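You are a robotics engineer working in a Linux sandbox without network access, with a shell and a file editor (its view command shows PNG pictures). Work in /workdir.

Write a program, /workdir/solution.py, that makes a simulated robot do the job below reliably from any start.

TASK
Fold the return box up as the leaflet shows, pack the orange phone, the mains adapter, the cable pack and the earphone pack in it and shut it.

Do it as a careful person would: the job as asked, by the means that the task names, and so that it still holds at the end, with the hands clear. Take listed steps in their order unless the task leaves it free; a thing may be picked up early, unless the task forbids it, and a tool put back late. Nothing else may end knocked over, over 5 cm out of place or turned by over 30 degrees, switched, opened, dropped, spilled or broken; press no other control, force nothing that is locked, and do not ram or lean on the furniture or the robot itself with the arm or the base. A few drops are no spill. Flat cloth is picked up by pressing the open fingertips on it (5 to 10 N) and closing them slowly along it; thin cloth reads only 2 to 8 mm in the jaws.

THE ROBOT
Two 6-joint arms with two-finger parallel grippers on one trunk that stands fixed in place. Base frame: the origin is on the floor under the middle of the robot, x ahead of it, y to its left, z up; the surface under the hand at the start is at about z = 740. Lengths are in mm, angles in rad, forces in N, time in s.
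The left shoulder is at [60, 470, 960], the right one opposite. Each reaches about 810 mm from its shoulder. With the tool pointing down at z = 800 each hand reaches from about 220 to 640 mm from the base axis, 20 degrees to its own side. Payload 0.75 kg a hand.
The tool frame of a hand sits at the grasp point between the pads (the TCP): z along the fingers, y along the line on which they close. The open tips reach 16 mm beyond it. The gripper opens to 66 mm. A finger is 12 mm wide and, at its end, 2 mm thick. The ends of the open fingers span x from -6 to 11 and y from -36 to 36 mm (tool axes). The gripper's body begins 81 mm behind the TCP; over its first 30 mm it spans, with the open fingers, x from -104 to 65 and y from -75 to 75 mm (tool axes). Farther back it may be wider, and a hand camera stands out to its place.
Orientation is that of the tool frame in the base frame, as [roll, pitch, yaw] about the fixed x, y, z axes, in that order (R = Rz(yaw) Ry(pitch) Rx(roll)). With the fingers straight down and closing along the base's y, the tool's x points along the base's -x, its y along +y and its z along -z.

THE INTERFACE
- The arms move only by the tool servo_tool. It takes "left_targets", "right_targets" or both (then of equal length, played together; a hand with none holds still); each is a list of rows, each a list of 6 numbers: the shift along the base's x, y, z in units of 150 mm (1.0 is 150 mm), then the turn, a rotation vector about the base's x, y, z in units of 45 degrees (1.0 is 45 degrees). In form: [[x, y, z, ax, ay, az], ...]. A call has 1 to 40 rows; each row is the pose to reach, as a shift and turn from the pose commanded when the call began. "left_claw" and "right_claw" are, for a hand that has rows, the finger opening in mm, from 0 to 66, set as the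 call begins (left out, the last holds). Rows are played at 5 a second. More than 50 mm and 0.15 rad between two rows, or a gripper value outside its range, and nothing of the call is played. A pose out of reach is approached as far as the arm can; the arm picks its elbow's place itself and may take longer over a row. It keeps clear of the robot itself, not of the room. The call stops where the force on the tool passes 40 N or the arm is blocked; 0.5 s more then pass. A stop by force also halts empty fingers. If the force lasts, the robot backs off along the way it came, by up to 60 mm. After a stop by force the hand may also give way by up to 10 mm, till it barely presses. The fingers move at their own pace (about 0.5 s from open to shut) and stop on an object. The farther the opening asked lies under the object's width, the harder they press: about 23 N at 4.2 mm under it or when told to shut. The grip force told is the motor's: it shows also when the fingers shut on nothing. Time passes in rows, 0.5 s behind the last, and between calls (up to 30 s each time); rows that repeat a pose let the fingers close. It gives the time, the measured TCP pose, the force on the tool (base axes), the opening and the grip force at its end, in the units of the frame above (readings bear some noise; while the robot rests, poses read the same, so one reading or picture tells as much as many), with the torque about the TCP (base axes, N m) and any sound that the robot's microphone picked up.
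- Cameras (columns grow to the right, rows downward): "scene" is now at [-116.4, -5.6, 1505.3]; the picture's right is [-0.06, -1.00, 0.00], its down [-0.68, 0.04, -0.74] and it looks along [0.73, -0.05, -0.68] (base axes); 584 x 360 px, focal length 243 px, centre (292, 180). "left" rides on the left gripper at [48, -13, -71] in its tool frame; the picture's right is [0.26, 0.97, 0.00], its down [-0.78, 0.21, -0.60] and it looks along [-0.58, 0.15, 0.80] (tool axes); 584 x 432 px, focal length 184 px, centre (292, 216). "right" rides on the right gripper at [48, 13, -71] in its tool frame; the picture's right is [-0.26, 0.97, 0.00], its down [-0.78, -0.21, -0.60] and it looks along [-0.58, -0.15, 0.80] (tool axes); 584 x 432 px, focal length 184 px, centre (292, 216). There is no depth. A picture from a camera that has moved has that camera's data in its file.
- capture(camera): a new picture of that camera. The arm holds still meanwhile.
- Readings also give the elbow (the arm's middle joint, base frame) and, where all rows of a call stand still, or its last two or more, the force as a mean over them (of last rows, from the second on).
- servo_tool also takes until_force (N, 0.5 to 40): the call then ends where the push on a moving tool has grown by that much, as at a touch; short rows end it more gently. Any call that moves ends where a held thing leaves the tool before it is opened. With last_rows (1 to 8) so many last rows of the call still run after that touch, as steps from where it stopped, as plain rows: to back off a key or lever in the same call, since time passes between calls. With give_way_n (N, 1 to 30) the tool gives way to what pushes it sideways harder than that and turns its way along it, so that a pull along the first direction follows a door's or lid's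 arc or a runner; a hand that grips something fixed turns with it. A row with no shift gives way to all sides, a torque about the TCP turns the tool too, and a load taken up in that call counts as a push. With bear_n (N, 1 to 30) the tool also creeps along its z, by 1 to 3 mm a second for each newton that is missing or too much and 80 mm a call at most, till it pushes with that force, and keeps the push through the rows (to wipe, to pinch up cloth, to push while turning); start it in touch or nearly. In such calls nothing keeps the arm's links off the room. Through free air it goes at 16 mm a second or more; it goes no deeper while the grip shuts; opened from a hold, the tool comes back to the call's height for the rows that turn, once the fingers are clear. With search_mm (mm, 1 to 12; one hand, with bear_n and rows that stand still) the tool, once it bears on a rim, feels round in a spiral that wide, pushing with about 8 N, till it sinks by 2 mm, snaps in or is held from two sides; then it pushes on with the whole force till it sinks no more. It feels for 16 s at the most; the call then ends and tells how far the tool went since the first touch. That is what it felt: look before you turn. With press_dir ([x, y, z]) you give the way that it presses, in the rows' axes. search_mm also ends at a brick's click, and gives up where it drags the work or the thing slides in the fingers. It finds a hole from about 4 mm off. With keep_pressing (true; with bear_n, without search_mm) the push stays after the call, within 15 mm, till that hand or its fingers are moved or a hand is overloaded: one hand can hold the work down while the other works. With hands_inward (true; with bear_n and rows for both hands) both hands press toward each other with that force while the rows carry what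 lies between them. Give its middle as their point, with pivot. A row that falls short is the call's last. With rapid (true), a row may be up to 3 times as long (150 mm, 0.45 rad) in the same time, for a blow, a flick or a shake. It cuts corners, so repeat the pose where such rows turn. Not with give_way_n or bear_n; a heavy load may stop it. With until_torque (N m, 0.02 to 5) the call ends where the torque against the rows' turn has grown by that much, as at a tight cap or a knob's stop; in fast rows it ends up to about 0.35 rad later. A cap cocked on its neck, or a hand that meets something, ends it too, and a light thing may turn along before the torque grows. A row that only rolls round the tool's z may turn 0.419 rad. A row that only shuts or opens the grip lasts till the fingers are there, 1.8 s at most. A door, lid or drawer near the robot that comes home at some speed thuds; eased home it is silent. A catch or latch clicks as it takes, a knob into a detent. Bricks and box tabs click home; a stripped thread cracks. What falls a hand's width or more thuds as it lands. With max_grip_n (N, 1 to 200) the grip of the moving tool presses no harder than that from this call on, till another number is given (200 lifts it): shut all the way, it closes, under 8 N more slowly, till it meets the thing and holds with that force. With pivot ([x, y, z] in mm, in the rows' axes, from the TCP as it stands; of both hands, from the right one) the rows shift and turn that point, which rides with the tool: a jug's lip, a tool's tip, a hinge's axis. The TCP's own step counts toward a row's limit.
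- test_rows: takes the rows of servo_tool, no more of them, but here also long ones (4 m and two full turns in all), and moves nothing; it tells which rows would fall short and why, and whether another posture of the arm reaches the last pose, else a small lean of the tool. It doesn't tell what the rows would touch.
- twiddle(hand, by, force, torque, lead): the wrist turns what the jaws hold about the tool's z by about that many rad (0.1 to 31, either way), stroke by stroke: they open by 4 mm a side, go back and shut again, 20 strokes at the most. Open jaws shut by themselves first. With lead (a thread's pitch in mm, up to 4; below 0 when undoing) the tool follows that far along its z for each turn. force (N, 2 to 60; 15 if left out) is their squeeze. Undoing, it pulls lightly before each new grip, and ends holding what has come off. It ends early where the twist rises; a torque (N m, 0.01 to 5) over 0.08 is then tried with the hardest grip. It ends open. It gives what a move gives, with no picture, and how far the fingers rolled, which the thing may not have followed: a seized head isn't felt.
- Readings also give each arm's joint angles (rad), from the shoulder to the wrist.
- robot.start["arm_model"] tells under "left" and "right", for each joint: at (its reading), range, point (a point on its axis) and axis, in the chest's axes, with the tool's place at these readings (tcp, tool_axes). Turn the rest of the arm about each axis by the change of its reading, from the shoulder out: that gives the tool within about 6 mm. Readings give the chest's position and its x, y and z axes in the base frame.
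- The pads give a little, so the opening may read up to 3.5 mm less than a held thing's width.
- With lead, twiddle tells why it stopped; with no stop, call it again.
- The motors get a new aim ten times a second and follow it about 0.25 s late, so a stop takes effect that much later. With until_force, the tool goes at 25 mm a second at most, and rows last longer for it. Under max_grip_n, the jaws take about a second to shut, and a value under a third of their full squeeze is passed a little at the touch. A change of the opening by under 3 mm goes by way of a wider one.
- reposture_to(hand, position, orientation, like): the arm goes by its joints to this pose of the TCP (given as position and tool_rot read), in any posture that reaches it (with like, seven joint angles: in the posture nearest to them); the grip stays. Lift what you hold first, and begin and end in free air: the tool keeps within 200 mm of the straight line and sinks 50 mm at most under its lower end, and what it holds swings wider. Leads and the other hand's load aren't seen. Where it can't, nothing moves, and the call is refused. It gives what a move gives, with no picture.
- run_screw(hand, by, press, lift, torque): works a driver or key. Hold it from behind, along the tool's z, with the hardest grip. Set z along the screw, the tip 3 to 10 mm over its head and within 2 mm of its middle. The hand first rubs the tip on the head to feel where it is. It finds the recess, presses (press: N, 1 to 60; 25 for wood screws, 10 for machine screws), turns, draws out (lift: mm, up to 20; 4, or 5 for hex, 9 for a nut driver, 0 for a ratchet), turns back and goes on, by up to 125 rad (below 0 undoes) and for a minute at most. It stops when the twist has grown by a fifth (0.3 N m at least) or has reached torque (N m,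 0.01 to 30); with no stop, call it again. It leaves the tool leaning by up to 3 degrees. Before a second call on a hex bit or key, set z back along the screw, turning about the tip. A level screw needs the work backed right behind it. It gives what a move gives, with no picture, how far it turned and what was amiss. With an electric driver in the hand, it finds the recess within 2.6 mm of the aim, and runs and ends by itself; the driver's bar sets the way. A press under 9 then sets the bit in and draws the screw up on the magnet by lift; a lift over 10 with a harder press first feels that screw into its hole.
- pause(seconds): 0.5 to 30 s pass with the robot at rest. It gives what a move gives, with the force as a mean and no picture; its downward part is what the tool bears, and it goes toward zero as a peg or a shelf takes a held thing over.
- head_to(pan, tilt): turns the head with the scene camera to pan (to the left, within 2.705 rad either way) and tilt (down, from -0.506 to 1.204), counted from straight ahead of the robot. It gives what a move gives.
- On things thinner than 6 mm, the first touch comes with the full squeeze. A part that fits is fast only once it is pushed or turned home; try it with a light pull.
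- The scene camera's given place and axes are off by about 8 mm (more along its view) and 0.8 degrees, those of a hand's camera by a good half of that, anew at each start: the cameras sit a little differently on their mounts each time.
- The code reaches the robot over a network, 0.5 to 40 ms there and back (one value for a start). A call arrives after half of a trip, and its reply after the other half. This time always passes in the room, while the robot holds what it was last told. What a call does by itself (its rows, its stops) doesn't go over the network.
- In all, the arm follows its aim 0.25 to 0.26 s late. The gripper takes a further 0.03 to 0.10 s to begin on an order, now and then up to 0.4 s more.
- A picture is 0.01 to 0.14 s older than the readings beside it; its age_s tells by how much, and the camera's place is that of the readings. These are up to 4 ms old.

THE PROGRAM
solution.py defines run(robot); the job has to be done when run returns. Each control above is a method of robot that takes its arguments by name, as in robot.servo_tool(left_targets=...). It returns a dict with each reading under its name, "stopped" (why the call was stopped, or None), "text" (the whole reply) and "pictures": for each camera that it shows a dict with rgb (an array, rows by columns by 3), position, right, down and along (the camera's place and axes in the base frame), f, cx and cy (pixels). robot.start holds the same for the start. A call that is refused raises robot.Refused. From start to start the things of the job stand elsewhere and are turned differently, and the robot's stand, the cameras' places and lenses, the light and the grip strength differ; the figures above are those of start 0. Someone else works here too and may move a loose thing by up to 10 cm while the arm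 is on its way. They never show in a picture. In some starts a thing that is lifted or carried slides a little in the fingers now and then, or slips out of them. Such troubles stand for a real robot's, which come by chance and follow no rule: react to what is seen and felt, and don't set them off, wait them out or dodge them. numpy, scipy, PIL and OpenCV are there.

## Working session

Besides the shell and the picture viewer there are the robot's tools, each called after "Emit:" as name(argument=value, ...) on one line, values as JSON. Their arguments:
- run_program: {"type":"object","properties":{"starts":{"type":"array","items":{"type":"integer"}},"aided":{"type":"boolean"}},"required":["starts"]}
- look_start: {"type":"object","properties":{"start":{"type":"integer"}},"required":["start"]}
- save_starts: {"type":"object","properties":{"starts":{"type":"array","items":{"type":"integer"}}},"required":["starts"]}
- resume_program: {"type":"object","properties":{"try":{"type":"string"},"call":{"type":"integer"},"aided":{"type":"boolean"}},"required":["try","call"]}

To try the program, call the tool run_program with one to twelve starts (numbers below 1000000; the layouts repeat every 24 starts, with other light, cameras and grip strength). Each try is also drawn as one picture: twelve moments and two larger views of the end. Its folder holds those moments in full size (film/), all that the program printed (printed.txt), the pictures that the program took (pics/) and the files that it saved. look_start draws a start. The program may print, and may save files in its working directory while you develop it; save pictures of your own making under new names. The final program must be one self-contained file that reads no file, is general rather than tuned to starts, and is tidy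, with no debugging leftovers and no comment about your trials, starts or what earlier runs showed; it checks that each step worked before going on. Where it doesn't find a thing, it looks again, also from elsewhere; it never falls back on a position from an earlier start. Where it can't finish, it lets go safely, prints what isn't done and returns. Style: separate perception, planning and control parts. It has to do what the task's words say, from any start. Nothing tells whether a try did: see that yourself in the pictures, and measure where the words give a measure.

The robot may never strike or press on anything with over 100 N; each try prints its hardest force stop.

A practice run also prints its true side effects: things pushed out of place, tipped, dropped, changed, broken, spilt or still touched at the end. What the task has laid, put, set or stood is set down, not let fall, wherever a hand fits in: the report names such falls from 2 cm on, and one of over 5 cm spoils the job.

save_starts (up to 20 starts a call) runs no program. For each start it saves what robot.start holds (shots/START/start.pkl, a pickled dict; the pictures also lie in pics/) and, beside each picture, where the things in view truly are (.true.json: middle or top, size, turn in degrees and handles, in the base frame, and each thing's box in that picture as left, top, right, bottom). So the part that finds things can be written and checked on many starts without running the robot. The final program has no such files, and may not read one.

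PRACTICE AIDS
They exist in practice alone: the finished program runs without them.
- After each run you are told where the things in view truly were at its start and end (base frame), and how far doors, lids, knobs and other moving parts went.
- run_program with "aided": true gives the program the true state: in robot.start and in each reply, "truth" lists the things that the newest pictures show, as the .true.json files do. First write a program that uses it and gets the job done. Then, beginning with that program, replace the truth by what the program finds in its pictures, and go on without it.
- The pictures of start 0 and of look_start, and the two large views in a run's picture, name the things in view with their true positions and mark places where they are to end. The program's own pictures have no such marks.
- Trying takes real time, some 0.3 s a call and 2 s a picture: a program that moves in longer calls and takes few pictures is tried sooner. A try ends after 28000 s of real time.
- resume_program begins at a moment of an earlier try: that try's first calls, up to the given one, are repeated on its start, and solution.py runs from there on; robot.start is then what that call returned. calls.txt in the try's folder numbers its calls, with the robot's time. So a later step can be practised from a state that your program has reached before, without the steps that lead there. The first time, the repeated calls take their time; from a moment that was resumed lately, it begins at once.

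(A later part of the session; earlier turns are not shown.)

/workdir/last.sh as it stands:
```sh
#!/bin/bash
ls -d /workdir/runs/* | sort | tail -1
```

```bash
cd /workdir && cat src/plan.py src/hands.py
```

```text
from blank import *

SHOULDERS = {"left": np.array([60.0, 470.0, 960.0]), "right": np.array([60.0, -470.0, 960.0])}
TIP_Z, TIP_X, TIP_HALF_WIDTH = 16.0, 4.0, 5.0
PAD_SPLAY = 4.5
WIDE = 66.0
RAMP = 6.0


class Stance:
    """A fingertip's place, the hand's lean and its push, all in the blank's frame.

    lean gives the degrees by which the hand leans toward x and toward y; the fingers close at right
    angles to across. With finger, tip is the pad's end of the finger that lies in that direction.
    """

    def __init__(self, tip, lean, across, finger=None, opening=0.0, push=(0, 0, 0), lowest=False):
        self.tip, self.lean, self.across = np.array(tip, float), np.array(lean, float), np.array(across, float)
        self.finger, self.opening, self.push, self.lowest = finger, opening, np.array(push, float), lowest

    def but(self, shift=(0, 0, 0), **changes):
        other = Stance(**{**vars(self), **changes})
        other.tip = other.tip + shift
        return other

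    def pose(self, place, hand):
        """The tool's pose in the base frame, with the blank's frame at place, and the tip in tool axes."""
        axes, tip = place[:3, :3], apply(place, self.tip)
        z = -unit(axes @ np.r_[np.tan(np.radians(self.lean)), 1.0])
        y = unit(np.cross(z, axes @ self.across))
        if (axes @ self.across)[:2] @ (SHOULDERS[hand] - tip)[:2] < 0:
            y = -y
        x = np.cross(y, z)
        point = np.array([TIP_X, 0.0, TIP_Z])
        if self.lowest:
            point[0] -= TIP_HALF_WIDTH * np.sign(x[2])
        if self.finger is not None:
            point[1] = self.opening / 2 * np.sign(y @ axes @ self.finger)
        tool = np.c_[x, y, z]
        return frame(tool, tip - tool @ point), point


def lean_of(outward, ramp, along):
    """Lean of a hand that tips outward by ramp and, about its closing line, by the vector along."""
    return outward[:2] * ramp + np.degrees(np.arctan(np.tan(np.radians(along)) / np.cos(np.radians(ramp))))


def hold_stance(x, y, lean, press=0.0):
    """Both open fingertips on a flat panel."""
    return Stance((x, y, HALF_CARD), lean, EY, opening=WIDE, push=-press * UP, lowest=True)


class Edge:
    """The free edge of a panel whose parent lies flat, worked with the pad of the outer finger."""

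    def __init__(self, name, shift, along, opening=WIDE, hinge=None, length=None):
        self.name, self.panel, self.along, self.opening = name, PANELS[name], np.array(along, float), opening
        self.hinge = (self.panel.hinge if hinge is None else np.array(hinge, float)) + shift
        self.length = length or self.panel.length
        self.outward = self.panel.outward

    def radial(self, angle):
        return np.cos(np.radians(angle)) * self.outward + np.sin(np.radians(angle)) * UP

    def stance(self, angle, margin=0.0, gap=0.0, push=(0, 0, 0), ramp=RAMP):
        """The pad lies gap outside the edge, with its tip margin past it."""
        edge = self.hinge + (self.length + gap) * self.radial(angle) + HALF_CARD * self.radial(angle - 90)
        tip = edge - margin * self.radial(max(angle, 90 - ramp - PAD_SPLAY))
        tip[2] = max(tip[2], -HALF_CARD)
        return Stance(tip, lean_of(self.outward, ramp, self.along), self.panel.axis, self.outward, WIDE, push, True)

    def slide_in(self, squeeze, rest=0.0, ramp=RAMP):
        """The tip scrapes along the table till the pad bears on the edge."""
        steps = ((4.5, 0.15, 5), (3, 0.4, 7), (1.5, 0.6, 7), (0, 0.85, 7), (-1, 1, 7))
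        return [self.stance(rest, self.length, gap, -self.outward * part * (squeeze + 3) - down * UP, ramp)
                for gap, part, down in steps]

    def prise(self, top, squeeze, roll=20.0):
        """Raise the edge by the pad's hold on it; the hand rolls so that the inner finger stays down."""
        stances = []
        for angle in np.arange(3.0, top + 1, 3.0):
            rise = (self.length - 1) * np.sin(np.radians(angle)) - 2 * HALF_CARD
            ramp = -min(np.degrees(np.arcsin(min(rise / WIDE, 1))), roll)
            down = max(1.0, squeeze * np.tan(np.radians(angle)) - 1.8)
            stances.append(self.stance(angle, 0, -1, -self.outward * squeeze - down * UP, ramp))
        return stances

    def sweep(self, rest, top, ramp=25.0):
        """Push a panel that stands off the table on to top."""
        margin = min(10.0, self.length * np.sin(np.radians(rest)))
        stances = []
        for angle in np.r_[np.arange(rest, top - 2, 6.0), top]:
            bend = crease_torque(self.name, angle, rest) / (self.length - margin * (angle > 85))
            squeeze = np.interp(angle, [35, 70], [4.0, 0.0])
            push = self.radial(angle + 90) * bend - self.radial(angle) * squeeze
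            stances.append(self.stance(angle, margin, 0, push, np.interp(angle, [30, 90], [RAMP, ramp])))
            if angle > 45:
                stances[-1].opening = self.opening
        return stances


def ear_stances(name, top, lean):
    """The inner finger swings an ear in about its upright crease; then the jaws pinch it toward its side."""
    sign, end = np.sign(PANELS[name].hinge[:2])
    place = lambda x, y, opening: Stance((sign * x, end * y, 13), (0, end * lean), EY, -sign * EX, opening)
    swing = [place(x, y, 8) for x, y in ((131, 101), (120, 103), (108, 103), (96, 102), (85, 98))]
    enter = [place(x, y, 60) for x, y in ((82, 96), (78, 92), (73, 85), (70, 77), (69, 68), (69, 59), (70, 51), (70, 44))]
    jaws = 3 + 34 * np.tan(np.radians(180 - top))
    pinch = [place(102.5 - jaws, 44, jaws)]
    return swing, enter, pinch
from ctl import *
from plan import *


class Hands:
    """Plays stances, given in the blank's frame, on the two arms."""

    def __init__(self, arms, box):
        self.arms, self.box = arms, box
        self.level = {hand: 0.0 for hand in HANDS}
        self.stance = {}
        self.holder, self.press = None, np.zeros(3)

    def pose(self, hand, stance):
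        pose, self.arms[hand].contact = stance.pose(self.box.place, hand)
        pose[2, 3] += self.level[hand]
        return pose

    def tip(self, hand):
        """Where the working fingertip is, in the blank's frame."""
        arm = self.arms[hand]
        return apply(inverse(self.box.place) @ arm.pose(), arm.contact) - self.level[hand] * UP

    def play(self, stances, rest=1, touch=(), **options):
        """One row for each stance. A hand that holds the blank leans against the other's push."""
        stances = dict(stances)
        if self.holder and self.holder not in stances:
            (rows,), hold = stances.values(), self.stance[self.holder]
            stances[self.holder] = [hold.but(push=self.press - 0.7 * s.push * [1, 1, 0]) for s in rows]
        count = max(len(row) for row in stances.values())
        stances = {h: row + row[-1:] * (count - len(row)) for h, row in stances.items()}
        cuts = [i for i in range(1, count) if any(row[i].opening != row[i - 1].opening for row in stances.values())]
        for first, end in zip([0] + cuts, cuts + [count]):
            part = {h: row[first:end] for h, row in stances.items()}
            paths = {h: [self.pose(h, s) for s in row] for h, row in part.items()}
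            push = {h: [self.box.place[:3, :3] @ s.push for s in row] for h, row in part.items()}
            if self.holder in paths:
                paths[self.holder] = []
            claws = {h: row[0].opening for h, row in part.items() if row[0].opening != self.stance[h].opening}
            self.stance.update({h: row[-1] for h, row in part.items()})
            stopped = self.arms.follow(paths, claws, push, touch, rest if end == count else 0, **options)
            if stopped:
                return stopped
        return None

    def go(self, stances, speed=30.0, **options):
        self.stance.update(stances)
        return self.arms.go({h: self.pose(h, s) for h, s in stances.items()}, speed, **options)

    def lifted(self, hand, height):
        """The hand's goal raised so that its lowest fingertip is at least that far over the table."""
        arm = self.arms[hand]
        if hand == self.holder:
            self.holder = None
            arm.settle()
        tips = apply(arm.goal, [[TIP_X, y, TIP_Z] for y in (-WIDE / 2, WIDE / 2)])
        return displaced(arm.goal, np.r_[max(0.0, TABLE_Z + height - tips[:, 2].min()) * UP, 0, 0, 0])

    def rise(self, hands, height):
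        self.arms.go({h: self.lifted(h, height) for h in hands}, 20.0)

    def travel(self, stances, height=85.0, speed=12.0):
        """Up, across and down again to the stances, without their push."""
        paths = {}
        for hand, stance in stances.items():
            over = self.pose(hand, stance.but(max(0.0, height - stance.tip[2]) * UP))
            up = self.lifted(hand, height)
            paths[hand] = line(self.arms[hand].goal, up, 20.0) + line(up, over)
        self.arms.follow(paths, claws={h: s.opening for h, s in stances.items()})
        return self.go(stances, speed)

    def land(self, stances, height=85.0, depth=16.0):
        """Bring the fingertips down on what lies at the stances; tell which hands felt it."""
        self.travel({h: s.but(22 * UP) for h, s in stances.items()}, height)
        self.go({h: s.but(7 * UP) for h, s in stances.items()}, 6.0)
        landed = self.arms.touch_down(list(stances), depth)
        for hand in landed:
            self.level[hand] += self.arms[hand].pose()[2, 3] - self.pose(hand, stances[hand])[2, 3]
        return landed

    def hold(self, hand, stance, height=85.0, press=23.0):
        """Press the blank down with one hand; the push stays till that hand is moved."""
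        self.land({hand: stance}, height)
        arm, push = self.arms[hand], 0.8 * press
        for _ in range(4):
            self.arms.follow({hand: []}, push={hand: -push * UP}, rest=2)
            lack = press - arm.force[2]
            if abs(lack) < 2.5:
                break
            push = min(push + 1.2 * lack, 2 * press)
        self.holder, self.press, self.stance[hand] = hand, arm.push, stance
```

```bash
cd /workdir && cat src/blank.py src/ctl.py src/devjob.py src/kin.py
```

```text
from kin import *

TABLE_Z = 740.0
HALF_CARD = 1.5
CREASE_RATE = 1.85      # N mm for each rad and each mm of crease
CREASE_KEEPS = 0.6      # the part of a held fold that stays
CREASE_PLAY = 15.0      # degrees that a crease bends without taking a set
EX, EY = np.eye(3)[:2]
SIDES = {"near": 1, "far": -1}


class Panel:
    """One panel of the blank, in the flat blank's frame: x to the near side, y to the lid."""

    def __init__(self, parent, hinge, outward, outline):
        self.parent = parent
        self.hinge = np.array([*hinge, 0.0])
        self.outward = np.array([*outward, 0.0])
        self.axis = np.cross(self.outward, UP)
        self.outline = np.array(outline, float)
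        corners = np.c_[self.outline, np.zeros(len(outline))] - self.hinge
        self.length = float((corners @ self.outward).max())
        self.width = float(np.ptp(corners @ self.axis))


def both_halves(half):
    return half + [(-x, y) for x, y in reversed(half)]


def cut_blank():
    panels = {
        "base": Panel(None, (0, 0), (0, 1), both_halves([(99, -74), (99, 74)])),
        "front wall": Panel("base", (0, -74), (0, -1), both_halves([(100.5, -123), (100.5, -74)])),
        "wall top": Panel("front wall", (0, -123), (0, -1), both_halves([(96.5, -130), (96.5, -123)])),
        "inner wall": Panel("wall top", (0, -130), (0, -1), both_halves([(94, -176.3), (96.5, -130)])),
        "back wall": Panel("base", (0, 74), (0, 1), both_halves([(99, 74), (99, 123)])),
        "lid": Panel("back wall", (0, 123), (0, 1), both_halves([(94.5, 123), (94.5, 261)])),
        "flap": Panel("lid", (0, 261), (0, 1), both_halves([(89.5, 261), (78.5, 301)])),
    }
    parts = {
        "side": ("base", (99, 0), (1, 0), [(99, -70.75), (148.6, -70.75), (148.6, 70.75), (99, 70.75)]),
        "front ear": ("side", (124, -70.75), (0, -1),
                      [(102.3, -129.7), (136.5, -129.7), (147, -109), (147, -70.75), (102.3, -70.75)]),
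        "back ear": ("side", (124, 70.75), (0, 1),
                     [(102.3, 70.75), (147, 70.75), (147, 107.5), (136.5, 126.7), (102.3, 126.7)]),
        "wing": ("lid", (94.5, 192), (1, 0), [(94.5, 129.5), (103, 132), (111, 137.5), (118, 145), (124, 153.5),
                                              (136, 174), (136, 238.5), (94.5, 254)]),
    }
    for side, sign in SIDES.items():
        for name, (parent, hinge, outward, outline) in parts.items():
            flip = np.array([sign, 1])
            parent = f"{side} side" if parent == "side" else parent
            panels[f"{side} {name}"] = Panel(parent, flip * hinge, flip * outward, (flip * np.array(outline))[::sign])
    return panels


PANELS = cut_blank()


def folded(angles):
    """For each panel, the frame that takes its flat points to where the angles (degrees) put them."""
    frames = {"base": np.eye(4)}
    for name, panel in PANELS.items():
        if panel.parent:
            turn = panel.axis * np.radians(angles.get(name, 0.0))
            frames[name] = frames[panel.parent] @ turn_about(panel.hinge, turn)
    return frames


def crease_torque(name, angle, rest):
    """N mm that it takes to bring a crease to this angle."""
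    bend = np.clip(angle - rest, 0, max(CREASE_PLAY, 0.45 * angle))
    return CREASE_RATE * PANELS[name].width * np.radians(bend)
from kin import *

ROW_UNITS = np.array([150.0] * 3 + [np.pi / 4] * 3)
STIFFNESS = np.array([140.0, 380.0, 320.0, 20.0, 55.0, 15.0])


class Arm:
    """One soft arm: what it reads, what it was told, and how far it trails."""

    def __init__(self, start, hand):
        self.hand = hand
        self.chain = Chain(start, hand)
        self.offsets = np.zeros(6)
        self.q = self.chain.zero.copy()
        self.read(start)
        self.slip = np.zeros(6)
        self.contact = np.array([4.0, 0.0, 16.0])
        self.trail = np.r_[np.zeros(6), np.ones(6), 2.9, 1.5, 10.0, 10.0]
        self.doubt = np.diag(np.r_[[4.0] * 3, [0.01] * 3, [0.5, 0.2, 0.3, 0.6, 0.6, 0.6], 0.8, 1.5, 15, 15] ** 2)
        self.told = self.command(self.q, self.slip)
        self.goal = self.pose()
        self.push = np.zeros(3)
        self.free = True

    def read(self, reply):
        h = self.hand
        self.q, _ = self.chain.solve(read_pose(reply, h), np.array(reply[h + "_joint angles"])[self.chain.used])
        self.opening = reply[h + "_gripper_width"]
        self.force = np.array(reply[h + "_contact_force"])

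    def pose(self):
        """Best estimate of where the tool truly is."""
        return self.chain.forward(self.q + self.offsets)[0]

    def compliance(self):
        """How far the tool gives way, in mm for each newton."""
        jac = self.chain.forward(self.q)[1][:3]
        return jac @ np.diag(1e-3 / STIFFNESS) @ jac.T

    def weight_torques(self, q):
        links = []
        tool, jac = self.chain.forward(q, links)
        points, axes = links
        masses = ((0.8, (points[1] + points[2]) / 2, 1), (0.7, (points[2] + points[4]) / 2, 3),
                  (0.2, points[4], 4), (0.75, apply(tool, [-5, 0, -110]), 5))
        torques = np.zeros(6)
        for mass, centre, last in masses:
            torques[:last + 1] -= 9.81e-3 * mass * np.cross(axes, centre - points)[:last + 1, 2]
        return torques, tool, jac

    def lead_terms(self, q, slip):
        """How the command must lead the joints at q, as a linear map of the trail figures."""
        torques, tool, jac = self.weight_torques(q)
        friction = np.array([3, 6, 3, 4, 5, 4]) + np.array([0, 2, 1.7, 0, 0, 0]) * np.abs(torques)
        joints = np.c_[np.diag(friction * slip), -np.diag(torques)[:, 1:5]] * 1e-3
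        return joints, tool, jac

    def command(self, q, slip, push=np.zeros(3)):
        """The pose to tell so that the joints come to q and the tool presses with push."""
        joints, tool, jac = self.lead_terms(q, slip)
        wrench = np.r_[push, np.cross(tool[:3, :3] @ self.contact, push)]
        lead = joints @ self.trail[6:] + jac.T @ wrench * 1e-3 / STIFFNESS
        return displaced(self.chain.forward(q + lead)[0], self.trail[:6])

    def learn(self, moved):
        """Refine the trail figures from a move that ended in free air."""
        joints, _, jac = self.lead_terms(self.q, self.slip)
        terms = np.c_[np.eye(6), jac @ joints]
        error = difference(self.told, self.command(self.q, self.slip))
        band = np.array([3, 16, 9, 4, 5, 4]) * 1e-3
        loose = np.where(np.abs(moved) > 0.02, 0.15, 1.0) * band
        noise = jac @ np.diag(loose ** 2) @ jac.T + np.diag(np.r_[[0.5] * 3, [0.004] * 3] ** 2)
        self.doubt[:6, :6] += np.diag(np.r_[[0.4] * 3, [0.001] * 3] ** 2)
        gain = self.doubt @ terms.T @ np.linalg.inv(terms @ self.doubt @ terms.T + noise)
        self.trail += gain @ error
        self.doubt -= gain @ terms @ self.doubt

    def settle(self):
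        """Take the place where the tool rests as its goal."""
        self.goal = frame(self.goal[:3, :3], self.pose()[:3, 3])

    def lose_track(self):
        """After a stop the commanded pose is the measured one."""
        self.slip[:] = 0
        self.told = self.chain.forward(self.q)[0]
        self.doubt[:6, :6] += np.diag(np.r_[[5.0] * 3, [0.01] * 3] ** 2)
        self.goal = self.pose()


def line(start, goal, speed=30.0):
    """Poses from start to goal, one for each row, speed in mm a row."""
    step = difference(goal, start)
    count = int(max(np.linalg.norm(step[:3]) / speed, np.linalg.norm(step[3:]) / min(0.11, speed / 100))) + 1
    return [displaced(start, step * (i + 1) / count) for i in range(count)]


class OutOfReach(Exception):
    pass


class Arms:
    """Plays paths of true tool poses on both arms."""

    def __init__(self, robot):
        self.robot = robot
        self.arm = {h: Arm(robot.start, h) for h in HANDS}
        self.reply = robot.start

    def __getitem__(self, hand):
        return self.arm[hand]

    def follow(self, paths, claws=None, push=None, touch=(), rest=1, **extras):
        """Play the paths together. Hands in touch, or with a push, end against something."""
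        push = push or {}
        count = max([len(p) for p in paths.values()] + [1]) + rest
        commands, moved = {}, {}
        for hand in paths:
            arm = self.arm[hand]
            path = list(paths[hand]) or [arm.goal]
            path += [path[-1]] * (count - len(path))
            pushes = np.atleast_2d(np.array(push.get(hand, np.zeros(3)), float))
            q, slip, commands[hand] = arm.q.copy(), arm.slip.copy(), []
            if not arm.free:
                q = arm.chain.solve(arm.goal, q + arm.offsets)[0] - arm.offsets
            marks = q.copy()
            for i, pose in enumerate(path):
                solved, miss = arm.chain.solve(pose, q + arm.offsets)
                if miss > 1.0:
                    raise OutOfReach(f"{hand} hand at {pose[:3, 3].round()}")
                change = solved - arm.offsets - q
                marks = np.where(change * slip < 0, q, marks)
                slip = np.clip(slip + change / 0.002, -1, 1)
                q = q + change
                wanted = pushes[min(i, len(pushes) - 1)]
                force = wanted if i else (arm.push + wanted) / 2 if count > 1 else wanted
                commands[hand].append(arm.command(q, slip, force))
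            moved[hand] = (q - marks, slip, path[-1], wanted)
        stopped = self.play(commands, claws or {}, extras)
        for hand, (travel, slip, goal, wanted) in moved.items():
            arm = self.arm[hand]
            if stopped:
                arm.lose_track()
                arm.push, arm.free = np.zeros(3), False
                continue
            arm.slip, arm.goal, arm.push = slip, goal, wanted
            arm.free = hand not in touch and not wanted.any()
            if arm.free:
                arm.learn(travel)
        return stopped

    def play(self, commands, claws, extras):
        for hand in commands:
            commands[hand] = [self.arm[hand].told] + commands[hand]
        dense = {hand: [] for hand in commands}
        for i in range(1, len(next(iter(commands.values())))):
            steps = {h: difference(c[i], c[i - 1]) for h, c in commands.items()}
            parts = int(max(max(np.linalg.norm(s[:3]) / 49, np.linalg.norm(s[3:]) / 0.147) for s in steps.values())) + 1
            for hand, step in steps.items():
                dense[hand] += [displaced(commands[hand][i - 1], step * (k + 1) / parts) for k in range(parts)]
        first = 0
        while first < len(next(iter(dense.values()))):
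            call, count = dict(extras), 40
            for hand, poses in dense.items():
                turns = [np.linalg.norm(difference(p, self.arm[hand].told)[3:]) for p in poses[first:first + 40]]
                count = min([count] + [i for i, turn in enumerate(turns) if turn > 2.6])
            for hand, poses in dense.items():
                arm, chunk = self.arm[hand], poses[first:first + count]
                call[hand + "_targets"] = [(difference(p, arm.told) / ROW_UNITS).tolist() for p in chunk]
                arm.told = chunk[-1]
                if hand in claws and first == 0:
                    call[hand + "_claw"] = float(claws[hand])
            self.reply = self.robot.servo_tool(**call)
            for arm in self.arm.values():
                arm.read(self.reply)
            if self.reply["stopped"] or "out of reach" in self.reply["text"]:
                return self.reply["stopped"] or "out of reach"
            first += count
        return None

    def go(self, goals, speed=30.0, **options):
        return self.follow({h: line(self.arm[h].goal, g, speed) for h, g in goals.items()}, **options)

    def touch_down(self, hands, depth=25.0):
        """Lower the hands in short steps until each rests on something; tell which do."""
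        first = {h: self.arm[h].goal[2, 3] for h in hands}
        steps = {h: float(np.clip(3.5 / np.linalg.inv(self.arm[h].compliance())[2, 2], 1.2, 3.0)) for h in hands}
        moving, landed, lags = list(hands), [], {h: [] for h in hands}
        while moving:
            self.follow({h: [displaced(self.arm[h].goal, np.r_[-steps[h] * UP, 0, 0, 0])] for h in moving},
                        touch=moving, rest=0)
            for hand in list(moving):
                arm = self.arm[hand]
                lags[hand].append((arm.pose()[2, 3] - arm.goal[2, 3], arm.force[2]))
                lag, force = np.array(lags[hand]).T
                if len(lag) > 2 and lag[-1] - lag[-3] > 1.4 * steps[hand] and force[-1] > 9.5:
                    landed.append(hand)
                if hand in landed or first[hand] - arm.goal[2, 3] > depth:
                    moving.remove(hand)
        for hand in landed:
            self.arm[hand].settle()
        return landed
from dev import *
from hands import *
import os,glob,time
NAMES={'front wall':'front wall','wall top':'wall top','inner wall':'inner wall','back wall':'back wall','lid':'lid','lid flap':'flap'}
for a,b in (('side','side'),('front ear','front ear'),('back ear','back ear'),('lid wing','wing')):
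    NAMES['right '+a]='near '+b; NAMES['left '+a]='far '+b
def abbr(n): return ''.join(w[0] for w in n.split()).upper() if ' ' in n else n
class TrueBox:
    def __init__(s): s.angles={n:0. for n in PANELS if n!='base'}; s.place=None; s.items={}; s.seen=[]
    def update(s,r):
        T=truth(r); b=T.get('return box')
        for n,t in T.items():
            if 'size' in t and 'centre' in t and n!='return box': s.items[n]=t
        if not b: return
        flip=abs(b['yaw'])<90
        def nm(n):
            n=NAMES[n]
            return n.replace('near','@').replace('far','near').replace('@','far') if flip else n
        parts={nm(n[11:]):t for n,t in T.items() if 'now' in t and n[11:] in NAMES}; s.seen=list(parts)
        for n,t in parts.items(): s.angles[n]=t['now']
        F=folded(s.angles); yaw=np.radians(b['yaw']); M=np.diag([-1. if flip else 1,1,1])
        P=[np.zeros(3)]+[apply(F[PANELS[n].parent],PANELS[n].hinge) for n in parts if PANELS[n].parent in list(parts)+['base'] and 'ear' not in n and 'wing' not in n]
        Q=[b['centre']]+[t['pivot'] for n,t in parts.items() if PANELS[n].parent in list(parts)+['base'] and 'ear' not in n and 'wing' not in n]
        P=(np.array(P)@M)[:,:2]; Q=np.array(Q)[:,:2]; p,q=P-P.mean(0),Q-Q.mean(0)
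        yaw=np.arctan2((p[:,0]*q[:,1]-p[:,1]*q[:,0]).sum()+3000*np.sin(yaw),(p*q).sum()+3000*np.cos(yaw)); R=rot([0,0,yaw])
        s.place=frame(R@M,[*(Q.mean(0)-R[:2,:2]@P.mean(0)),741.5]); s.yaw=np.degrees(yaw)%360; s.tilt=b['tilt']; s.z=b['centre'][2]
    def __str__(s): return f"[{s.place[0,3]:.0f} {s.place[1,3]:.0f} {s.yaw:.1f}"+(f" t{s.tilt} z{s.z:.0f}" if s.tilt else '')+"] "+' '.join(f'{abbr(n)}{v:.0f}'+('' if n in s.seen else '?') for n,v in s.angles.items() if abs(v)>.6)
def staged(Job,stages):
    def run(robot):
        rec=Rec(robot); first=0; base=0
        if os.path.exists('/workdir/from.txt'):
            r,name=open('/workdir/from.txt').read().split()
            job,base=pickle.load(open(glob.glob('/workdir/runs/'+r+'*')[0]+f'/{name}.snap','rb')); job.robot=job.arms.robot=rec; job.hands.__dict__={**Hands(job.arms,job.box).__dict__,**job.hands.__dict__}; first=stages.index(name)+1
        else: job=Job(rec)
        try:
            for name in stages[first:]:
                getattr(job,name)(); say('==',name,'call',base+rec.n,'clock',job.arms.reply['clock'],'out',job.box)
                job.robot=job.arms.robot=None; pickle.dump((job,base+rec.n),open(f'{name}.snap','wb')); job.robot=job.arms.robot=rec
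        finally: rec.save()
    return run
import numpy as np
from scipy.spatial.transform import Rotation

HANDS = ("left", "right")
UP = np.array([0.0, 0.0, 1.0])


def unit(v):
    v = np.asarray(v, float)
    return v / np.linalg.norm(v)


def skew(v):
    return np.array([[0, -v[2], v[1]], [v[2], 0, -v[0]], [-v[1], v[0], 0]], float)


def rot(vec):
    """Rotation matrix of a rotation vector."""
    angle = float(np.sqrt(vec[0] ** 2 + vec[1] ** 2 + vec[2] ** 2))
    if angle < 1e-12:
        return np.eye(3)
    k = skew(np.asarray(vec, float) / angle)
    return np.eye(3) + np.sin(angle) * k + (1 - np.cos(angle)) * k @ k


def rotvec(matrix):
    return Rotation.from_matrix(matrix).as_rotvec()


def frame(axes=None, origin=(0, 0, 0)):
    out = np.eye(4)
    if axes is not None:
        out[:3, :3] = axes
    out[:3, 3] = origin
    return out


def inverse(pose):
    return frame(pose[:3, :3].T, -pose[:3, :3].T @ pose[:3, 3])


def apply(pose, points):
    return np.asarray(points, float) @ pose[:3, :3].T + pose[:3, 3]


def turn_about(point, vec):
    axes = rot(vec)
    return frame(axes, np.asarray(point, float) - axes @ point)


def difference(goal, pose):
    """Shift and turn (base axes) that lead from pose to goal."""
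    return np.r_[goal[:3, 3] - pose[:3, 3], rotvec(goal[:3, :3] @ pose[:3, :3].T)]


def displaced(pose, step):
    return frame(rot(step[3:]) @ pose[:3, :3], pose[:3, 3] + step[:3])


def read_pose(reply, hand):
    axes = Rotation.from_euler("xyz", reply[hand + "_tool_rot"]).as_matrix()
    return frame(axes, reply[hand + "_position"])


class Chain:
    """Kinematics of one arm, built from the arm model that the robot tells."""

    def __init__(self, start, hand):
        model = start["arm_model"][hand]
        chest = frame(np.array(start["chest axes"]).T, start["chest position"])
        self.used = [i for i, (lo, hi) in enumerate(model["range"]) if hi > lo]
        self.zero = np.array(model["at"])[self.used]
        self.limits = np.array(model["range"])[self.used]
        self.points = apply(chest, np.array(model["point"])[self.used])
        self.axes = np.array([unit(chest[:3, :3] @ model["axis"][i]) for i in self.used])
        tool = Rotation.from_matrix(np.array(model["tool_axes"]).T).as_matrix()
        self.tool = chest @ frame(tool, model["tcp"])

    def forward(self, q, links=None):
        """Tool pose and Jacobian (mm and rad for each rad of the joints)."""
        pose, points, axes = np.eye(4), [], []
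        for point, axis, angle in zip(self.points, self.axes, q - self.zero):
            points.append(apply(pose, point))
            axes.append(pose[:3, :3] @ axis)
            pose = pose @ turn_about(point, axis * angle)
        pose = pose @ self.tool
        points, axes = np.array(points), np.array(axes)
        if links is not None:
            links.extend([points, axes])
        return pose, np.vstack([np.cross(axes, pose[:3, 3] - points).T, axes.T])

    def solve(self, goal, q):
        """Joint angles for a tool pose, near q, and what is left of the error in mm."""
        q = np.array(q, float)
        scale = np.array([1, 1, 1, 200, 200, 200.0])
        for _ in range(40):
            pose, jac = self.forward(q)
            error = difference(goal, pose) * scale
            if np.linalg.norm(error) < 0.02:
                break
            jac = jac * scale[:, None]
            step = np.linalg.solve(jac.T @ jac + 20 * np.eye(6), jac.T @ error)
            step *= min(1.0, 0.4 / np.abs(step).max())
            q = np.clip(q + step, self.limits[:, 0], self.limits[:, 1])
        return q, float(np.linalg.norm(error))
```

Emit:
resume_program(try="026_start0", call=30, aided=true)

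```text
start 0: the program ran to its end; ended at 415 s after 302 calls; force stops 2, the hardest at 40 N; side effects: rb box is still touched; picture: runs/031_start0/film.png
truly, at the start (base frame, mm): return box middle [408.0, 26.0, 741.0], turned 165.0 degrees; orange phone middle [404.0, 377.0, 748.0], turned 114.0 degrees; return box inside top [408.0, 24.0, 743.0], turned 165.0 degrees; mains adapter middle [635.0, 276.0, 751.0], turned 11.0 degrees; cable pack middle [383.0, -351.0, 750.0], turned -24.0 degrees; earphone pack middle [629.0, -350.0, 749.0], turned 174.0 degrees; return box right front ear middle [314.0, 154.0, 741.0], turned to -0.0 degrees (shut 90.0, open 0.0); return box right side middle [288.0, 57.0, 741.0], turned to 0.0 degrees (shut 90.0, open 0.0); return box front wall middle [433.0, 122.0, 741.0], turned to -0.0 degrees (shut 90.0, open 0.0); return box wall top middle [440.0, 149.0, 741.0], turned to -0.0 degrees (shut 90.0, open 0.0); return box inner wall middle [447.0, 175.0, 741.0], turned to -0.0 degrees (shut 90.0, open 0.0); return box lid middle [359.0, -160.0, 741.0], turned to -0.0 degrees (shut 90.0, open 0.0); return box right lid wing middle [249.0, -134.0, 741.0], turned to 0.0 degrees (shut 90.0, open 0.0); return box lid flap middle [337.0, -246.0, 741.0], turned to 0.0 degrees (shut 90.0, open 0.0); return box right back ear middle [264.0, -38.0, 741.0], turned to 0.0 degrees (shut 90.0, open 0.0); return box back wall middle [383.0, -70.0, 741.0], turned to -0.0 degrees (shut 90.0, open 0.0)
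truly, at the end (base frame, mm): return box middle [365.0, -19.0, 741.0], turned 171.0 degrees; orange phone middle [404.0, 377.0, 748.0], turned 114.0 degrees; return box inside top [365.0, -21.0, 743.0], turned 171.0 degrees; mains adapter middle [635.0, 276.0, 751.0], turned 11.0 degrees; cable pack middle [383.0, -356.0, 750.0], turned -17.0 degrees; earphone pack middle [629.0, -350.0, 749.0], turned 174.0 degrees; return box inner wall middle [388.0, 132.0, 751.0], turned to 0.6 degrees (shut 90.0, open 0.0); return box wall top middle [384.0, 105.0, 748.0], turned to 0.4 degrees (shut 90.0, open 0.0); return box front wall middle [380.0, 78.0, 744.0], turned to 6.7 degrees (shut 90.0, open 0.0); return box back wall middle [350.0, -117.0, 741.0], turned to 0.1 degrees (shut 90.0, open 0.0); return box left front ear middle [458.0, 53.0, 772.0], turned to 59.5 degrees (shut 90.0, open 0.0); return box left side middle [469.0, -35.0, 765.0], turned to 74.3 degrees (shut 90.0, open 0.0); return box right side middle [261.0, -3.0, 765.0], turned to 75.9 degrees (shut 90.0, open 0.0); return box right back ear middle [272.0, -89.0, 771.0], turned to 62.6 degrees (shut 90.0, open 0.0); return box left back ear middle [434.0, -115.0, 771.0], turned to 60.1 degrees (shut 90.0, open 0.0); return box right front ear middle [299.0, 77.0, 771.0], turned to 60.5 degrees (shut 90.0, open 0.0)
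truly, parts that move: return box right front ear turns from 90 (shut) to 0 (open) degrees: -0 at the start, -1.4 to 122.6 on the way, 60.5 at the end; return box right side turns from 90 (shut) to 0 (open) degrees: 0 at the start, 0 to 135 on the way, 75.9 at the end; return box front wall turns from 90 (shut) to 0 (open) degrees: -0 at the start, -0 to 21.9 on the way, 6.7 at the end; return box wall top turns from 90 (shut) to 0 (open) degrees: -0 at the start, -1.5 to 13.6 on the way, 0.4 at the end; return box inner wall turns from 90 (shut) to 0 (open) degrees: -0 at the start, -1.6 to 12.4 on the way, 0.6 at the end; return box lid turns from 90 (shut) to 0 (open) degrees: -0 at the start, -0.2 to -0 on the way, -0 at the end; return box right lid wing turns from 90 (shut) to 0 (open) degrees: 0 at the start, 0 to 0.2 on the way, 0.2 at the end; return box lid flap turns from 90 (shut) to 0 (open) degrees: 0 at the start, 0 to 0.3 on the way, 0.3 at the end
```

```bash
cd /workdir && cat $(./last.sh)/out.txt
```

```text
in -32 l[148 2 -6]F[ 28 -16 13] r[-44 21 1]F[-9 -5 25]    [398 2 179.6] 
   7@147,4,4 0@127,3,13 0@124,4,20
held l[122 4 20]F[ 2 -2 -5] r[-43 22 1]F[-11 -7 26]    [398 2 179.6] 
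let go l[155 8 13]F[-7 11 -6] r[-44 22 1]F[-4 -6 28]    [398 2 179.6] 
in -32 l[148 5 -5]F[ 26 -15 10] r[-43 22 1]F[-8 -3 26]    [398 1 179.7] 
   10@147,5,4 18@146,6,12 24@144,6,17
held l[144 6 18]F[11 -1 -5] r[-44 22 1]F[-6 -3 28]    [398 1 179.8] NS25
let go l[156 9 14]F[-6 11 -6] r[-44 22 1]F[ 3 0 29]    [398 1 179.8] NS9
top l[67 3 34]F[ 8 -7 4] r[-44 22 1]F[-4 -3 27]    [398 1 179.5] NS135 NFE-1 NBE-1
back l[117 8 38]F[-8 12 -5] r[-44 22 1]F[ 5 4 30]    [398 1 179.6] NS78 NFE-1 NBE-1
in -32 l[40 16 1]F[12 0 28] r[-146 31 0]F[-29 -8 -5]    [391 -7 178.2] NS78 NFE-1 NBE-1 FS1
   1@-135,19,5 1@-129,18,13 1@-127,18,20
   1@-127,18,23
held l[40 16 1]F[11 -2 27] r[-126 18 24]F[-7 -5 -4]    [392 -6 178.6] NS78 NFE-1 NBE-1 FS1
let go l[41 17 1]F[-8 12 22] r[-156 30 13]F[14 8 4]    [392 -6 178.5] NS78 NFE-1 NBE-1 FS1
in -32 l[40 16 1]F[15 -4 30] r[-145 30 2]F[-32 -11 -5]    [390 -7 177.5] NS78 NFE-1 NBE-1 FS5
   1@-136,19,5 1@-129,18,13 1@-127,18,20
   1@-127,18,23
held l[40 16 1]F[11 -2 28] r[-127 18 23]F[-9 -5 -3]    [391 -7 177.7] NS78 NFE-1 NBE-1 FS1
let go l[40 16 1]F[ 5 -2 27] r[-156 29 13]F[13 8 4]    [391 -7 177.7] NS78 NFE-1 NBE-1 FS1
in -32 l[40 15 1]F[ 8 3 32] r[-145 31 2]F[-32 -11 -6]    [390 -9 176.5] NS78 NFE-1 NBE-1 FS4
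   6@-146,28,6 18@-143,27,16 5@-129,21,21
   5@-128,20,23
held l[40 15 1]F[12 -2 28] r[-126 19 24]F[-3 0 0]    [390 -10 176.0] NS78 NFE-1 NBE-1 FS5
let go l[40 15 1]F[ 5 2 24] r[-155 30 13]F[11 7 4]    [390 -9 176.0] NS78 NFE-1 NBE-1 FS5
in -32 l[40 15 1]F[12 -4 32] r[-144 30 9]F[-25 -7 -3]    [389 -10 175.4] NS78 NFE-1 NBE-1 FS16
   12@-146,30,6 22@-144,29,14 32@-141,28,22
   35@-139,28,25
   38@-138,28,27
   41@-137,28,29
held l[40 15 1]F[ 7 3 29] r[-136 28 30]F[-14 -5 -5]    [389 -10 175.4] NS78 NFE-1 NBE-1 FS42
let go l[40 15 1]F[-3 6 27] r[-156 29 13]F[12 9 4]    [389 -10 175.4] NS78 NFE-1 NBE-1 FS19
top l[40 15 1]F[11 -4 29] r[-66 28 34]F[-9 -5 -2]    [390 -10 175.4] NS78 NFE-1 NBE-1 FS135 FFE-1 FBE-1
back l[40 15 1]F[-2 2 29] r[-115 31 34]F[11 7 3]    [390 -10 175.4] NS78 NFE-1 NBE-1 FS78 FFE-1 FBE-1
== fold_sides call 175 clock 226.5 out [386 -4 175.1] NS78 NFE-1 NBE-1 FS78 FFE-1 FBE-1
at l[ 126 -112 5]F[-1 1 4] r[0 8 1]F[-3 -7 21]    [385 -3 175.1] NS78 NFE2 NBE-1 FS78 FFE-1 FBE-1
   80/7@120,-117,5 87/13@107,-121,9 90/27@91,-119,11 90/46@76,-110,15 89/65@65,-98,17 88/82@59,-84,18 82/103@57,-68,19 82/123@59,-55,19
back l[ 63 -97 19]F[-8 8 -5] r[0 8 1]F[-3 -5 21]    [385 -4 175.2] NS76 NFE70 NBE-1 FS78 FFE-1 FBE-1
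at l[-128 -113 15]F[ 1 -1 4] r[0 8 1]F[-2 -4 21]    [385 -4 175.2] NS76 NFE61 NBE-1 FS78 FFE-1 FBE-1
   78/0@-122,-114,18 85/9@-108,-117,21 91/24@-91,-115,22 89/43@-78,-108,28 89/63@-67,-98,30 84/84@-60,-83,31 77/103@-58,-68,31 75/120@-61,-54,30
back l[-66 -96 29]F[-13 9 -6] r[0 8 1]F[-2 -5 23]    [385 -4 175.2] NS76 NFE61 NBE-1 FS73 FFE71 FBE-1
at l[-1 -5 1]F[ 3 1 21] r[126 110 9]F[ 0 -1 5]  OOR  [381 -11 175.7] NS78 NFE61 NBE4 FS73 FFE60 FBE-1
   78/4@127,110,7 92/18@103,119,8 92/35@88,114,13 92/52@73,108,16 91/68@62,97,18 90/89@55,81,21 89/110@54,66,21 88/126@55,53,21
back l[-1 -5 2]F[-7 13 32] r[61 94 20]F[ -5 -10 -5]    [380 -8 175.8] NS77 NFE61 NBE75 FS73 FFE60 FBE-1?
at l[-1 -5 1]F[-6 13 31] r[-124 106 5]F[9 7 5]    [380 -7 175.8] NS76 NFE61 NBE63 FS76 FFE60 FBE4
   79/5@-121,110,5 89/10@-108,111,10 92/22@-94,110,14 92/39@-82,105,17 91/59@-73,95,18 81/84@-67,82,21 77/104@-65,68,21 75/122@-66,56,21
back l[-1 -5 1]F[-5 10 33] r[-70 93 20]F[-8 -7 -5]    [380 -6 175.6] NS76 NFE61 NBE63 FS74 FFE60 FBE70
== fold_ears call 250 clock 316.4 out [375 9 175.7] NS76 NFE61 NBE63 FS74 FFE60 FBE60
in -34 l[ -2 -176 -2]F[-1 2 4] r[ 0 21 1]F[3 6 6] stopped in row 5 (left hand): the force    [375 7 175.1] NS76 NFE61 NBE63 FS74 FFE60 FBE60
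   0/0/0@-7,-155,51 0/0/0@-11,-141,67 0/0/0@-12,-135,81
held l[ -12 -134 83]F[ 2 -2 -6] r[ 1 19 2]F[-6 -8 11]    [373 -0 173.4] NS76 NFE61 NBE63 FS74 FFE60 FBE60
let go l[ -16 -166 50]F[-4 5 1] r[ 1 19 1]F[ -5 -10 14]    [372 -1 173.6] NS76 NFE61 NBE63 FS74 FFE60 FBE60
in -34 l[ -2 -175 -1]F[ 12 -31 12] r[ 1 18 1]F[-5 7 22]    [371 -5 172.7] NS76 NFE61 NBE63 FS74 FFE60 FBE60
   8/4/3@-2,-174,18 10/10/9@-2,-169,31 16/14/12@-1,-162,46
held l[ -1 -161 48]F[-1 -6 -4] r[ 1 18 1]F[ 0 7 18]    [371 -6 172.4] FW17 WT14 IW12 NS76 NFE61 NBE63 FS74 FFE60 FBE60
let go l[ -3 -181 18]F[-5 5 2] r[ 1 18 1]F[ 2 2 16]    [371 -6 172.4] FW2 NS76 NFE61 NBE63 FS74 FFE60 FBE60
in -34 l[ -1 -176 -1]F[-3 3 3] r[ 1 16 2]F[3 5 4] stopped in row 6 (left hand): the force    [371 -8 171.6] FW3 WT-2 IW-2 NS76 NFE61 NBE63 FS74 FFE60 FBE60
   3/-1/-1@1,-169,19 3/-1/-1@4,-160,32 3/-1/-1@4,-154,48
held l[ 4 -154 49]F[-10 9 -2] r[ 2 15 2]F[-6 -9 10]    [368 -13 171.9] FW3 WT-1 IW-1 NS76 NFE60 NBE63 FS74 FFE60 FBE60
let go l[ -2 -187 15]F[-5 5 0] r[ 1 15 2]F[-1 -6 13]    [366 -16 171.9] FW3 WT-1 IW-1 NS76 NFE60 NBE63 FS74 FFE60 FBE60
in -34 l[ -2 -175 -2]F[ 11 -31 17] r[ 1 14 1]F[ 2 12 19]    [365 -19 171.3] FW3 WT-1 IW-2 NS76 NFE60 NBE63 FS74 FFE60 FBE60
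   9/3/2@0,-173,15 13/7/6@-0,-169,29 21/10/9@1,-161,46
held l[ 1 -160 48]F[ 0 -6 -3] r[ 1 14 2]F[-1 2 16]    [365 -19 171.4] FW22 WT10 IW9 NS76 NFE60 NBE63 FS74 FFE60 FBE60
let go l[ 0 -181 15]F[-5 5 1] r[ 1 14 1]F[-2 -3 16]    [365 -19 171.3] FW7 NS76 NFE60 NBE63 FS74 FFE60 FBE60
== lift_front call 332 clock 415.2 out [365 -19 171.3] FW7 NS76 NFE60 NBE63 FS74 FFE60 FBE60
```

View /workdir/runs/031_start0/film.png

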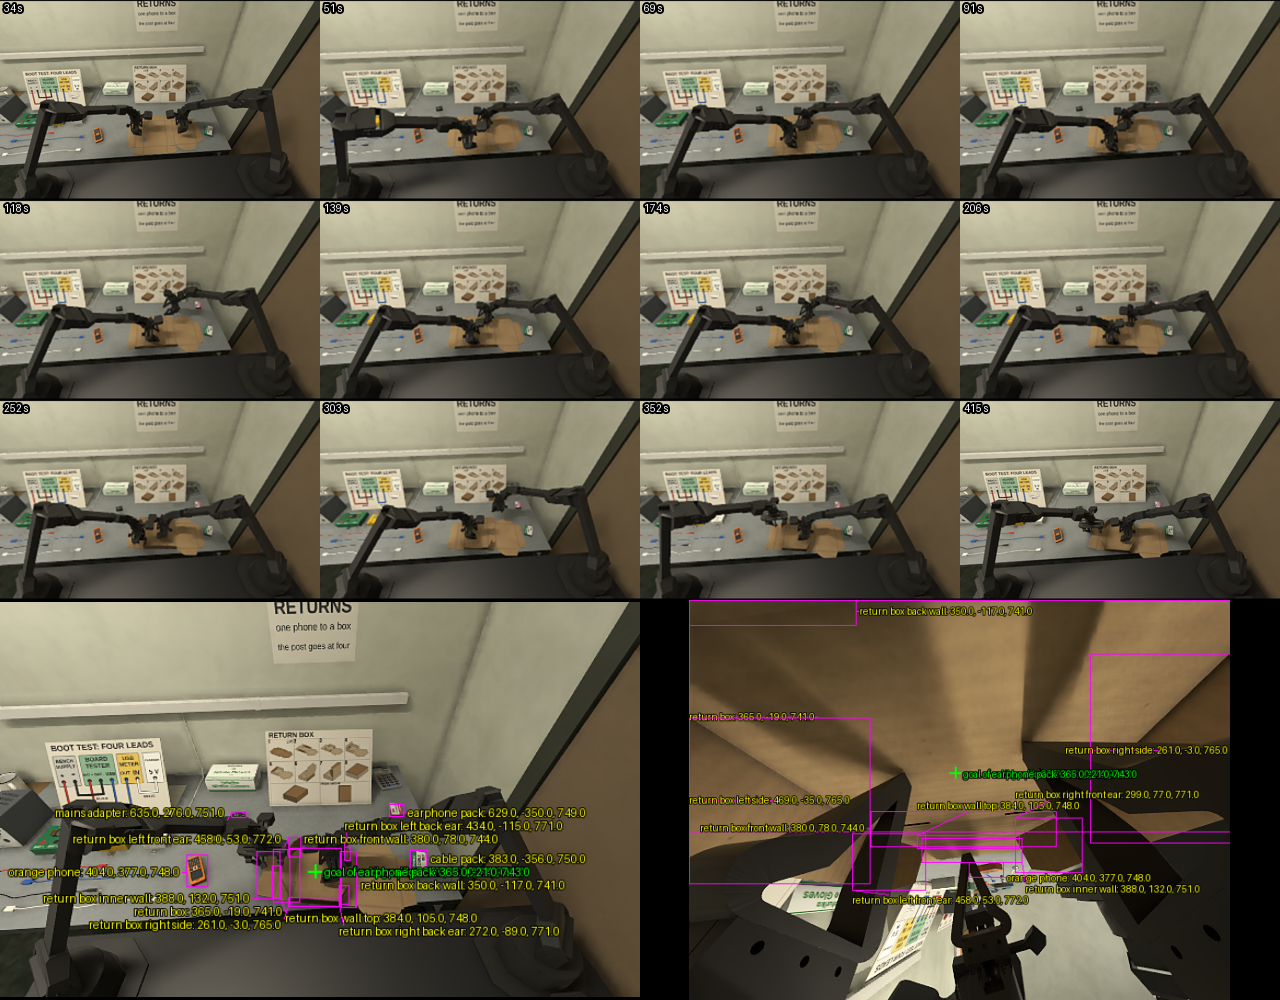

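```bash
cd /workdir && ls runs | tr '\n' ' '; echo; grep -l "bear_n" runs/*/calls.txt; head -5 runs/031_start0/calls.txt | cut -c1-300; cat src/rec.py src/dev.py dry.py lg.py; cat src/clash.py
```

```text
003_start0 004_start0 004_start1 005_start0 006_start0 007_start0 008_start0 009_start0 010_start0 011_start0 012_start0 013_start0 014_start0 015_start0 016_start0 017_start0 018_start0 019_start0 020_start0 021_start0 022_start0 023_start0 024_start0 025_start0 026_start0 027_start0 028_start0 029_start0 030_start0 031_start0 
1 4.4 s servo_tool
2 6.4 s servo_tool
3 7.7 s servo_tool
4 8.5 s servo_tool
5 9.2 s servo_tool
import pickle, os, glob, numpy as np
class Rec:
    """Logs all calls; if /workdir/resume.txt says 'run n', the first n calls are answered from that run's log."""
    def __init__(s, robot):
        s.r=robot; s.start=robot.start; s.Refused=robot.Refused; s.n=0; s.old=[]
        if os.path.exists('/workdir/resume.txt'):
            run,n=open('/workdir/resume.txt').read().split()
            log=[l for l in pickle.load(open(glob.glob('/workdir/runs/'+run+'*')[0]+'/log.pkl','rb')) if l[0]!='note']
            s.start=log[0][2]; s.old=log[1:int(n)+1]
        s.log=[('start',{},s.strip(s.start))]
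    def strip(s,r):
        r=dict(r)
        if r.get('pictures'): r['pictures']={c:dict(p) for c,p in r['pictures'].items()}
        return r
    def __getattr__(s,name):
        f=getattr(s.r,name)
        def call(**kw):
            if s.n<len(s.old):
                assert s.old[s.n][0]==name,(s.n,name); kw,r=s.old[s.n][1:]
            else: r=f(**kw)
            s.n+=1; s.log.append((name,kw,s.strip(r))); return r
        return call
    def note(s,tag,val): s.log.append(('note',tag,val))
    def save(s): pickle.dump(s.log,open('log.pkl','wb'))
from ctl import *
from rec import Rec
import pickle
np.set_printoptions(precision=1,suppress=True,linewidth=200)
DOWN=np.diag([-1.,1,-1])
TIP=frame(None,[2,0,16])
def az(h,p): return np.arctan2(p[1]-(470 if h=='left' else -470),p[0]-60)
def tool(p,heading,tilt,roll=0,tip=(2,0,16)):
    R=rot([0,0,heading])@rot([0,-np.radians(tilt),0])@rot([0,0,np.radians(roll)])@DOWN
    return frame(R,np.array(p,float)-R@np.array(tip,float))
def wrap(main):
    def run(robot):
        robot=Rec(robot)
        try: main(robot)
        finally: robot.save()
    return run
OFF0={'left':np.radians([-0.44,0.2,-0.4,0.69,1.08,-1.54]),'right':np.radians([-0.09,0.66,-0.8,-1.08,1.4,-2.02])}
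import builtins
def say(*a):
    with open('out.txt','a') as f: builtins.print(*a,file=f)
SHORT={'right front ear':'RFE','left front ear':'LFE','right back ear':'RBE','left back ear':'LBE','right side':'RS','left side':'LS','front wall':'FW','wall top':'WT','inner wall':'IW','back wall':'BW','lid':'LID','lid flap':'FLAP','right lid wing':'RW','left lid wing':'LW'}
def truth(r): return {t['name']:t for t in r.get('truth',[])}
def angles(r): return {SHORT[n[11:]]:t['now'] for n,t in truth(r).items() if 'now' in t and n[11:] in SHORT}
def boxpose(r):
    b=truth(r)['return box']; return frame(rot([0,0,np.radians(b['yaw'])]),[*b['centre'][:2],741.5])
def state(r):
    b=truth(r).get('return box',{}); return f"box {b.get('centre')} {b.get('yaw')} t{b.get('tilt')} ".replace('.0','')+' '.join(f'{k}{v:.0f}' for k,v in sorted(angles(r).items()) if abs(v)>.5)
def wedge(p,heading,tilt,roll,w=66):
    T=tool(p,heading,tilt,roll); s=-1 if T[2,1]>0 else 1
    return tool(p,heading,tilt,roll,(4,s*(w/2+1),16))
def arc(B,piv,out,a,r): 
    a=np.radians(a); return apply(B,np.array([*piv,0])+r*(np.cos(a)*np.array([*out,0])+np.sin(a)*UP))
import sys,pickle,runpy,os,json; sys.path.insert(0,'/workdir/src')
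from kin import *; import ctl
np.set_printoptions(precision=2,suppress=True,linewidth=200)
class Fake:
    class Refused(Exception): pass
    def __init__(s,start):
        s.start=start; s.r=dict(start); s.arm={h:ctl.Arm(start,h) for h in HANDS}; s.n=0
        s.cmd={h:s.arm[h].told for h in HANDS}; s.q={h:s.arm[h].q for h in HANDS}; s.lo={h:[] for h in HANDS}
    def servo_tool(s,**k):
        s.n+=1; r=dict(s.r); r['stopped']=None
        for h in HANDS:
            if h+'_targets' not in k: continue
            c0=s.cmd[h]; a=s.arm[h]; rows=k[h+'_targets']; assert 1<=len(rows)<=40
            for row in rows:
                s.cmd[h]=displaced(c0,np.array(row)*ctl.ROW_UNITS); s.q[h],_=a.chain.solve(s.cmd[h],s.q[h]); s.lo[h].append(s.q[h])
            q=s.q[h]+a.weight_torques(s.q[h])[0]*np.array([0,2.9,1.5,10,10,0])*1e-3
            P=a.chain.forward(q)[0]; r[h+'_position']=list(P[:3,3]); r[h+'_tool_rot']=list(Rotation.from_matrix(P[:3,:3]).as_euler('xyz')); r[h+'_joint angles']=list(np.insert(q,2,0))
            if h+'_claw' in k: r[h+'_gripper_width']=k[h+'_claw']
        s.r=r; return r
    def capture(s,camera): return s.r
    def pause(s,seconds): return s.r
    def head_to(s,**k): return s.r
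if __name__=='__main__':
    n=sys.argv[1]; st=pickle.load(open(f'/workdir/shots/{n}/start.pkl','rb')) if n.isdigit() else pickle.load(open(n,'rb'))[0][2]
    if n.isdigit(): st['truth']=json.load(open(f'/workdir/shots/{n}/pics/000_scene.true.json'))['things']
    os.makedirs('/tmp/dry',exist_ok=True); os.chdir('/tmp/dry'); open('out.txt','w'); f=Fake(st)
    if os.path.exists('/workdir/from.txt'):
        import glob, job; r,name=open('/workdir/from.txt').read().split(); j,base=pickle.load(open(glob.glob('/workdir/runs/'+r+'*')[0]+f'/{name}.snap','rb')); print('resume at call',base)
        f.r=dict(j.arms.reply)
        for h in HANDS: f.cmd[h]=j.arms[h].told; f.q[h]=j.arms[h].q
    try: runpy.run_path('/workdir/solution.py')['run'](f)
    finally:
        for h in HANDS:
            if f.lo[h]: Q=np.array(f.lo[h]); print(h,'min',Q.min(0),'max',Q.max(0),'last',Q[-1],'minabs q4',np.abs(Q[:,4]).min().round(2))
        print(f.n,'calls')
import pickle,sys,glob,numpy as np,re
sys.path.insert(0,'/workdir/src'); from dev import *
run=sorted(glob.glob('/workdir/runs/*'))[-1] if sys.argv[1]=='-' else glob.glob('/workdir/runs/'+sys.argv[1]+'*')[0]
l=pickle.load(open(run+'/log.pkl','rb')); a,b=int(sys.argv[2]),int(sys.argv[3])
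for i,(n,k,r) in enumerate(l):
    if a<=i<=b:
        if n in('servo_tool','pause'):
            extra=[x for x in r['text'].split('\n') if not re.match(r'(clock|left_|right_|chest|head|left joints|right joints|truth)',x)]
            print(i,len(k.get('left_targets',k.get('right_targets',[]))),*[f"{h[0]}{np.array(r[h+'_position'])} F{np.array(r[h+'_contact_force']).round()} w{r[h+'_gripper_width']:.0f}" for h in HANDS if h+'_targets' in k],' '.join(extra)[:250])
        else: print(i,n,k)
from plan import *
import cv2
def boxpts(x,y,z,n=12):
    g=[np.linspace(a,b,max(2,int(abs(b-a)/n)+1)) for a,b in (x,y,z)]
    return np.array(np.meshgrid(*g)).reshape(3,-1).T
BODY=np.r_[boxpts((-40,25),(-75,75),(-111,-81)),boxpts((-104,-40),(-30,30),(-155,-100)),boxpts((25,66),(-35,35),(-108,-72)),boxpts((-30,30),(-35,35),(-200,-111))]
def fingers(w,top=16):
    P=[]
    for z in np.arange(top,-75,-4):
        t=np.interp(z,[-70,-40,-20,-5,16],[29,22.5,14,8,2]); x0=np.interp(z,[-62,-40,16],[-32,-23,-1]); x1=np.interp(z,[-62,-40,16],[30,19,9]); g=(16-z)*.078
        for s in(1,-1):
            for y in(g,max(t,g+2)): P+=[(x,s*(w/2+y),z) for x in np.linspace(x0,x1,4)]
    return np.array(P)
def panel_gap(pts,angles):
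    best=(1e9,'')
    for n,F in folded(angles).items():
        p=apply(inverse(F),pts); poly=PANELS[n].outline.astype('f4'); lo,hi=poly.min(0),poly.max(0)
        d=np.linalg.norm(np.c_[np.maximum(np.maximum(lo-p[:,:2],p[:,:2]-hi),0),p[:,2]],axis=1).min()-1.5
        best=min(best,(round(d),n))
    return best
def hand_gap(T1,w1,T2,w2):
    from scipy.spatial import cKDTree
    return cKDTree(apply(T1,np.r_[BODY,fingers(w1)])).query(apply(T2,np.r_[BODY,fingers(w2)]))[0].min()
```

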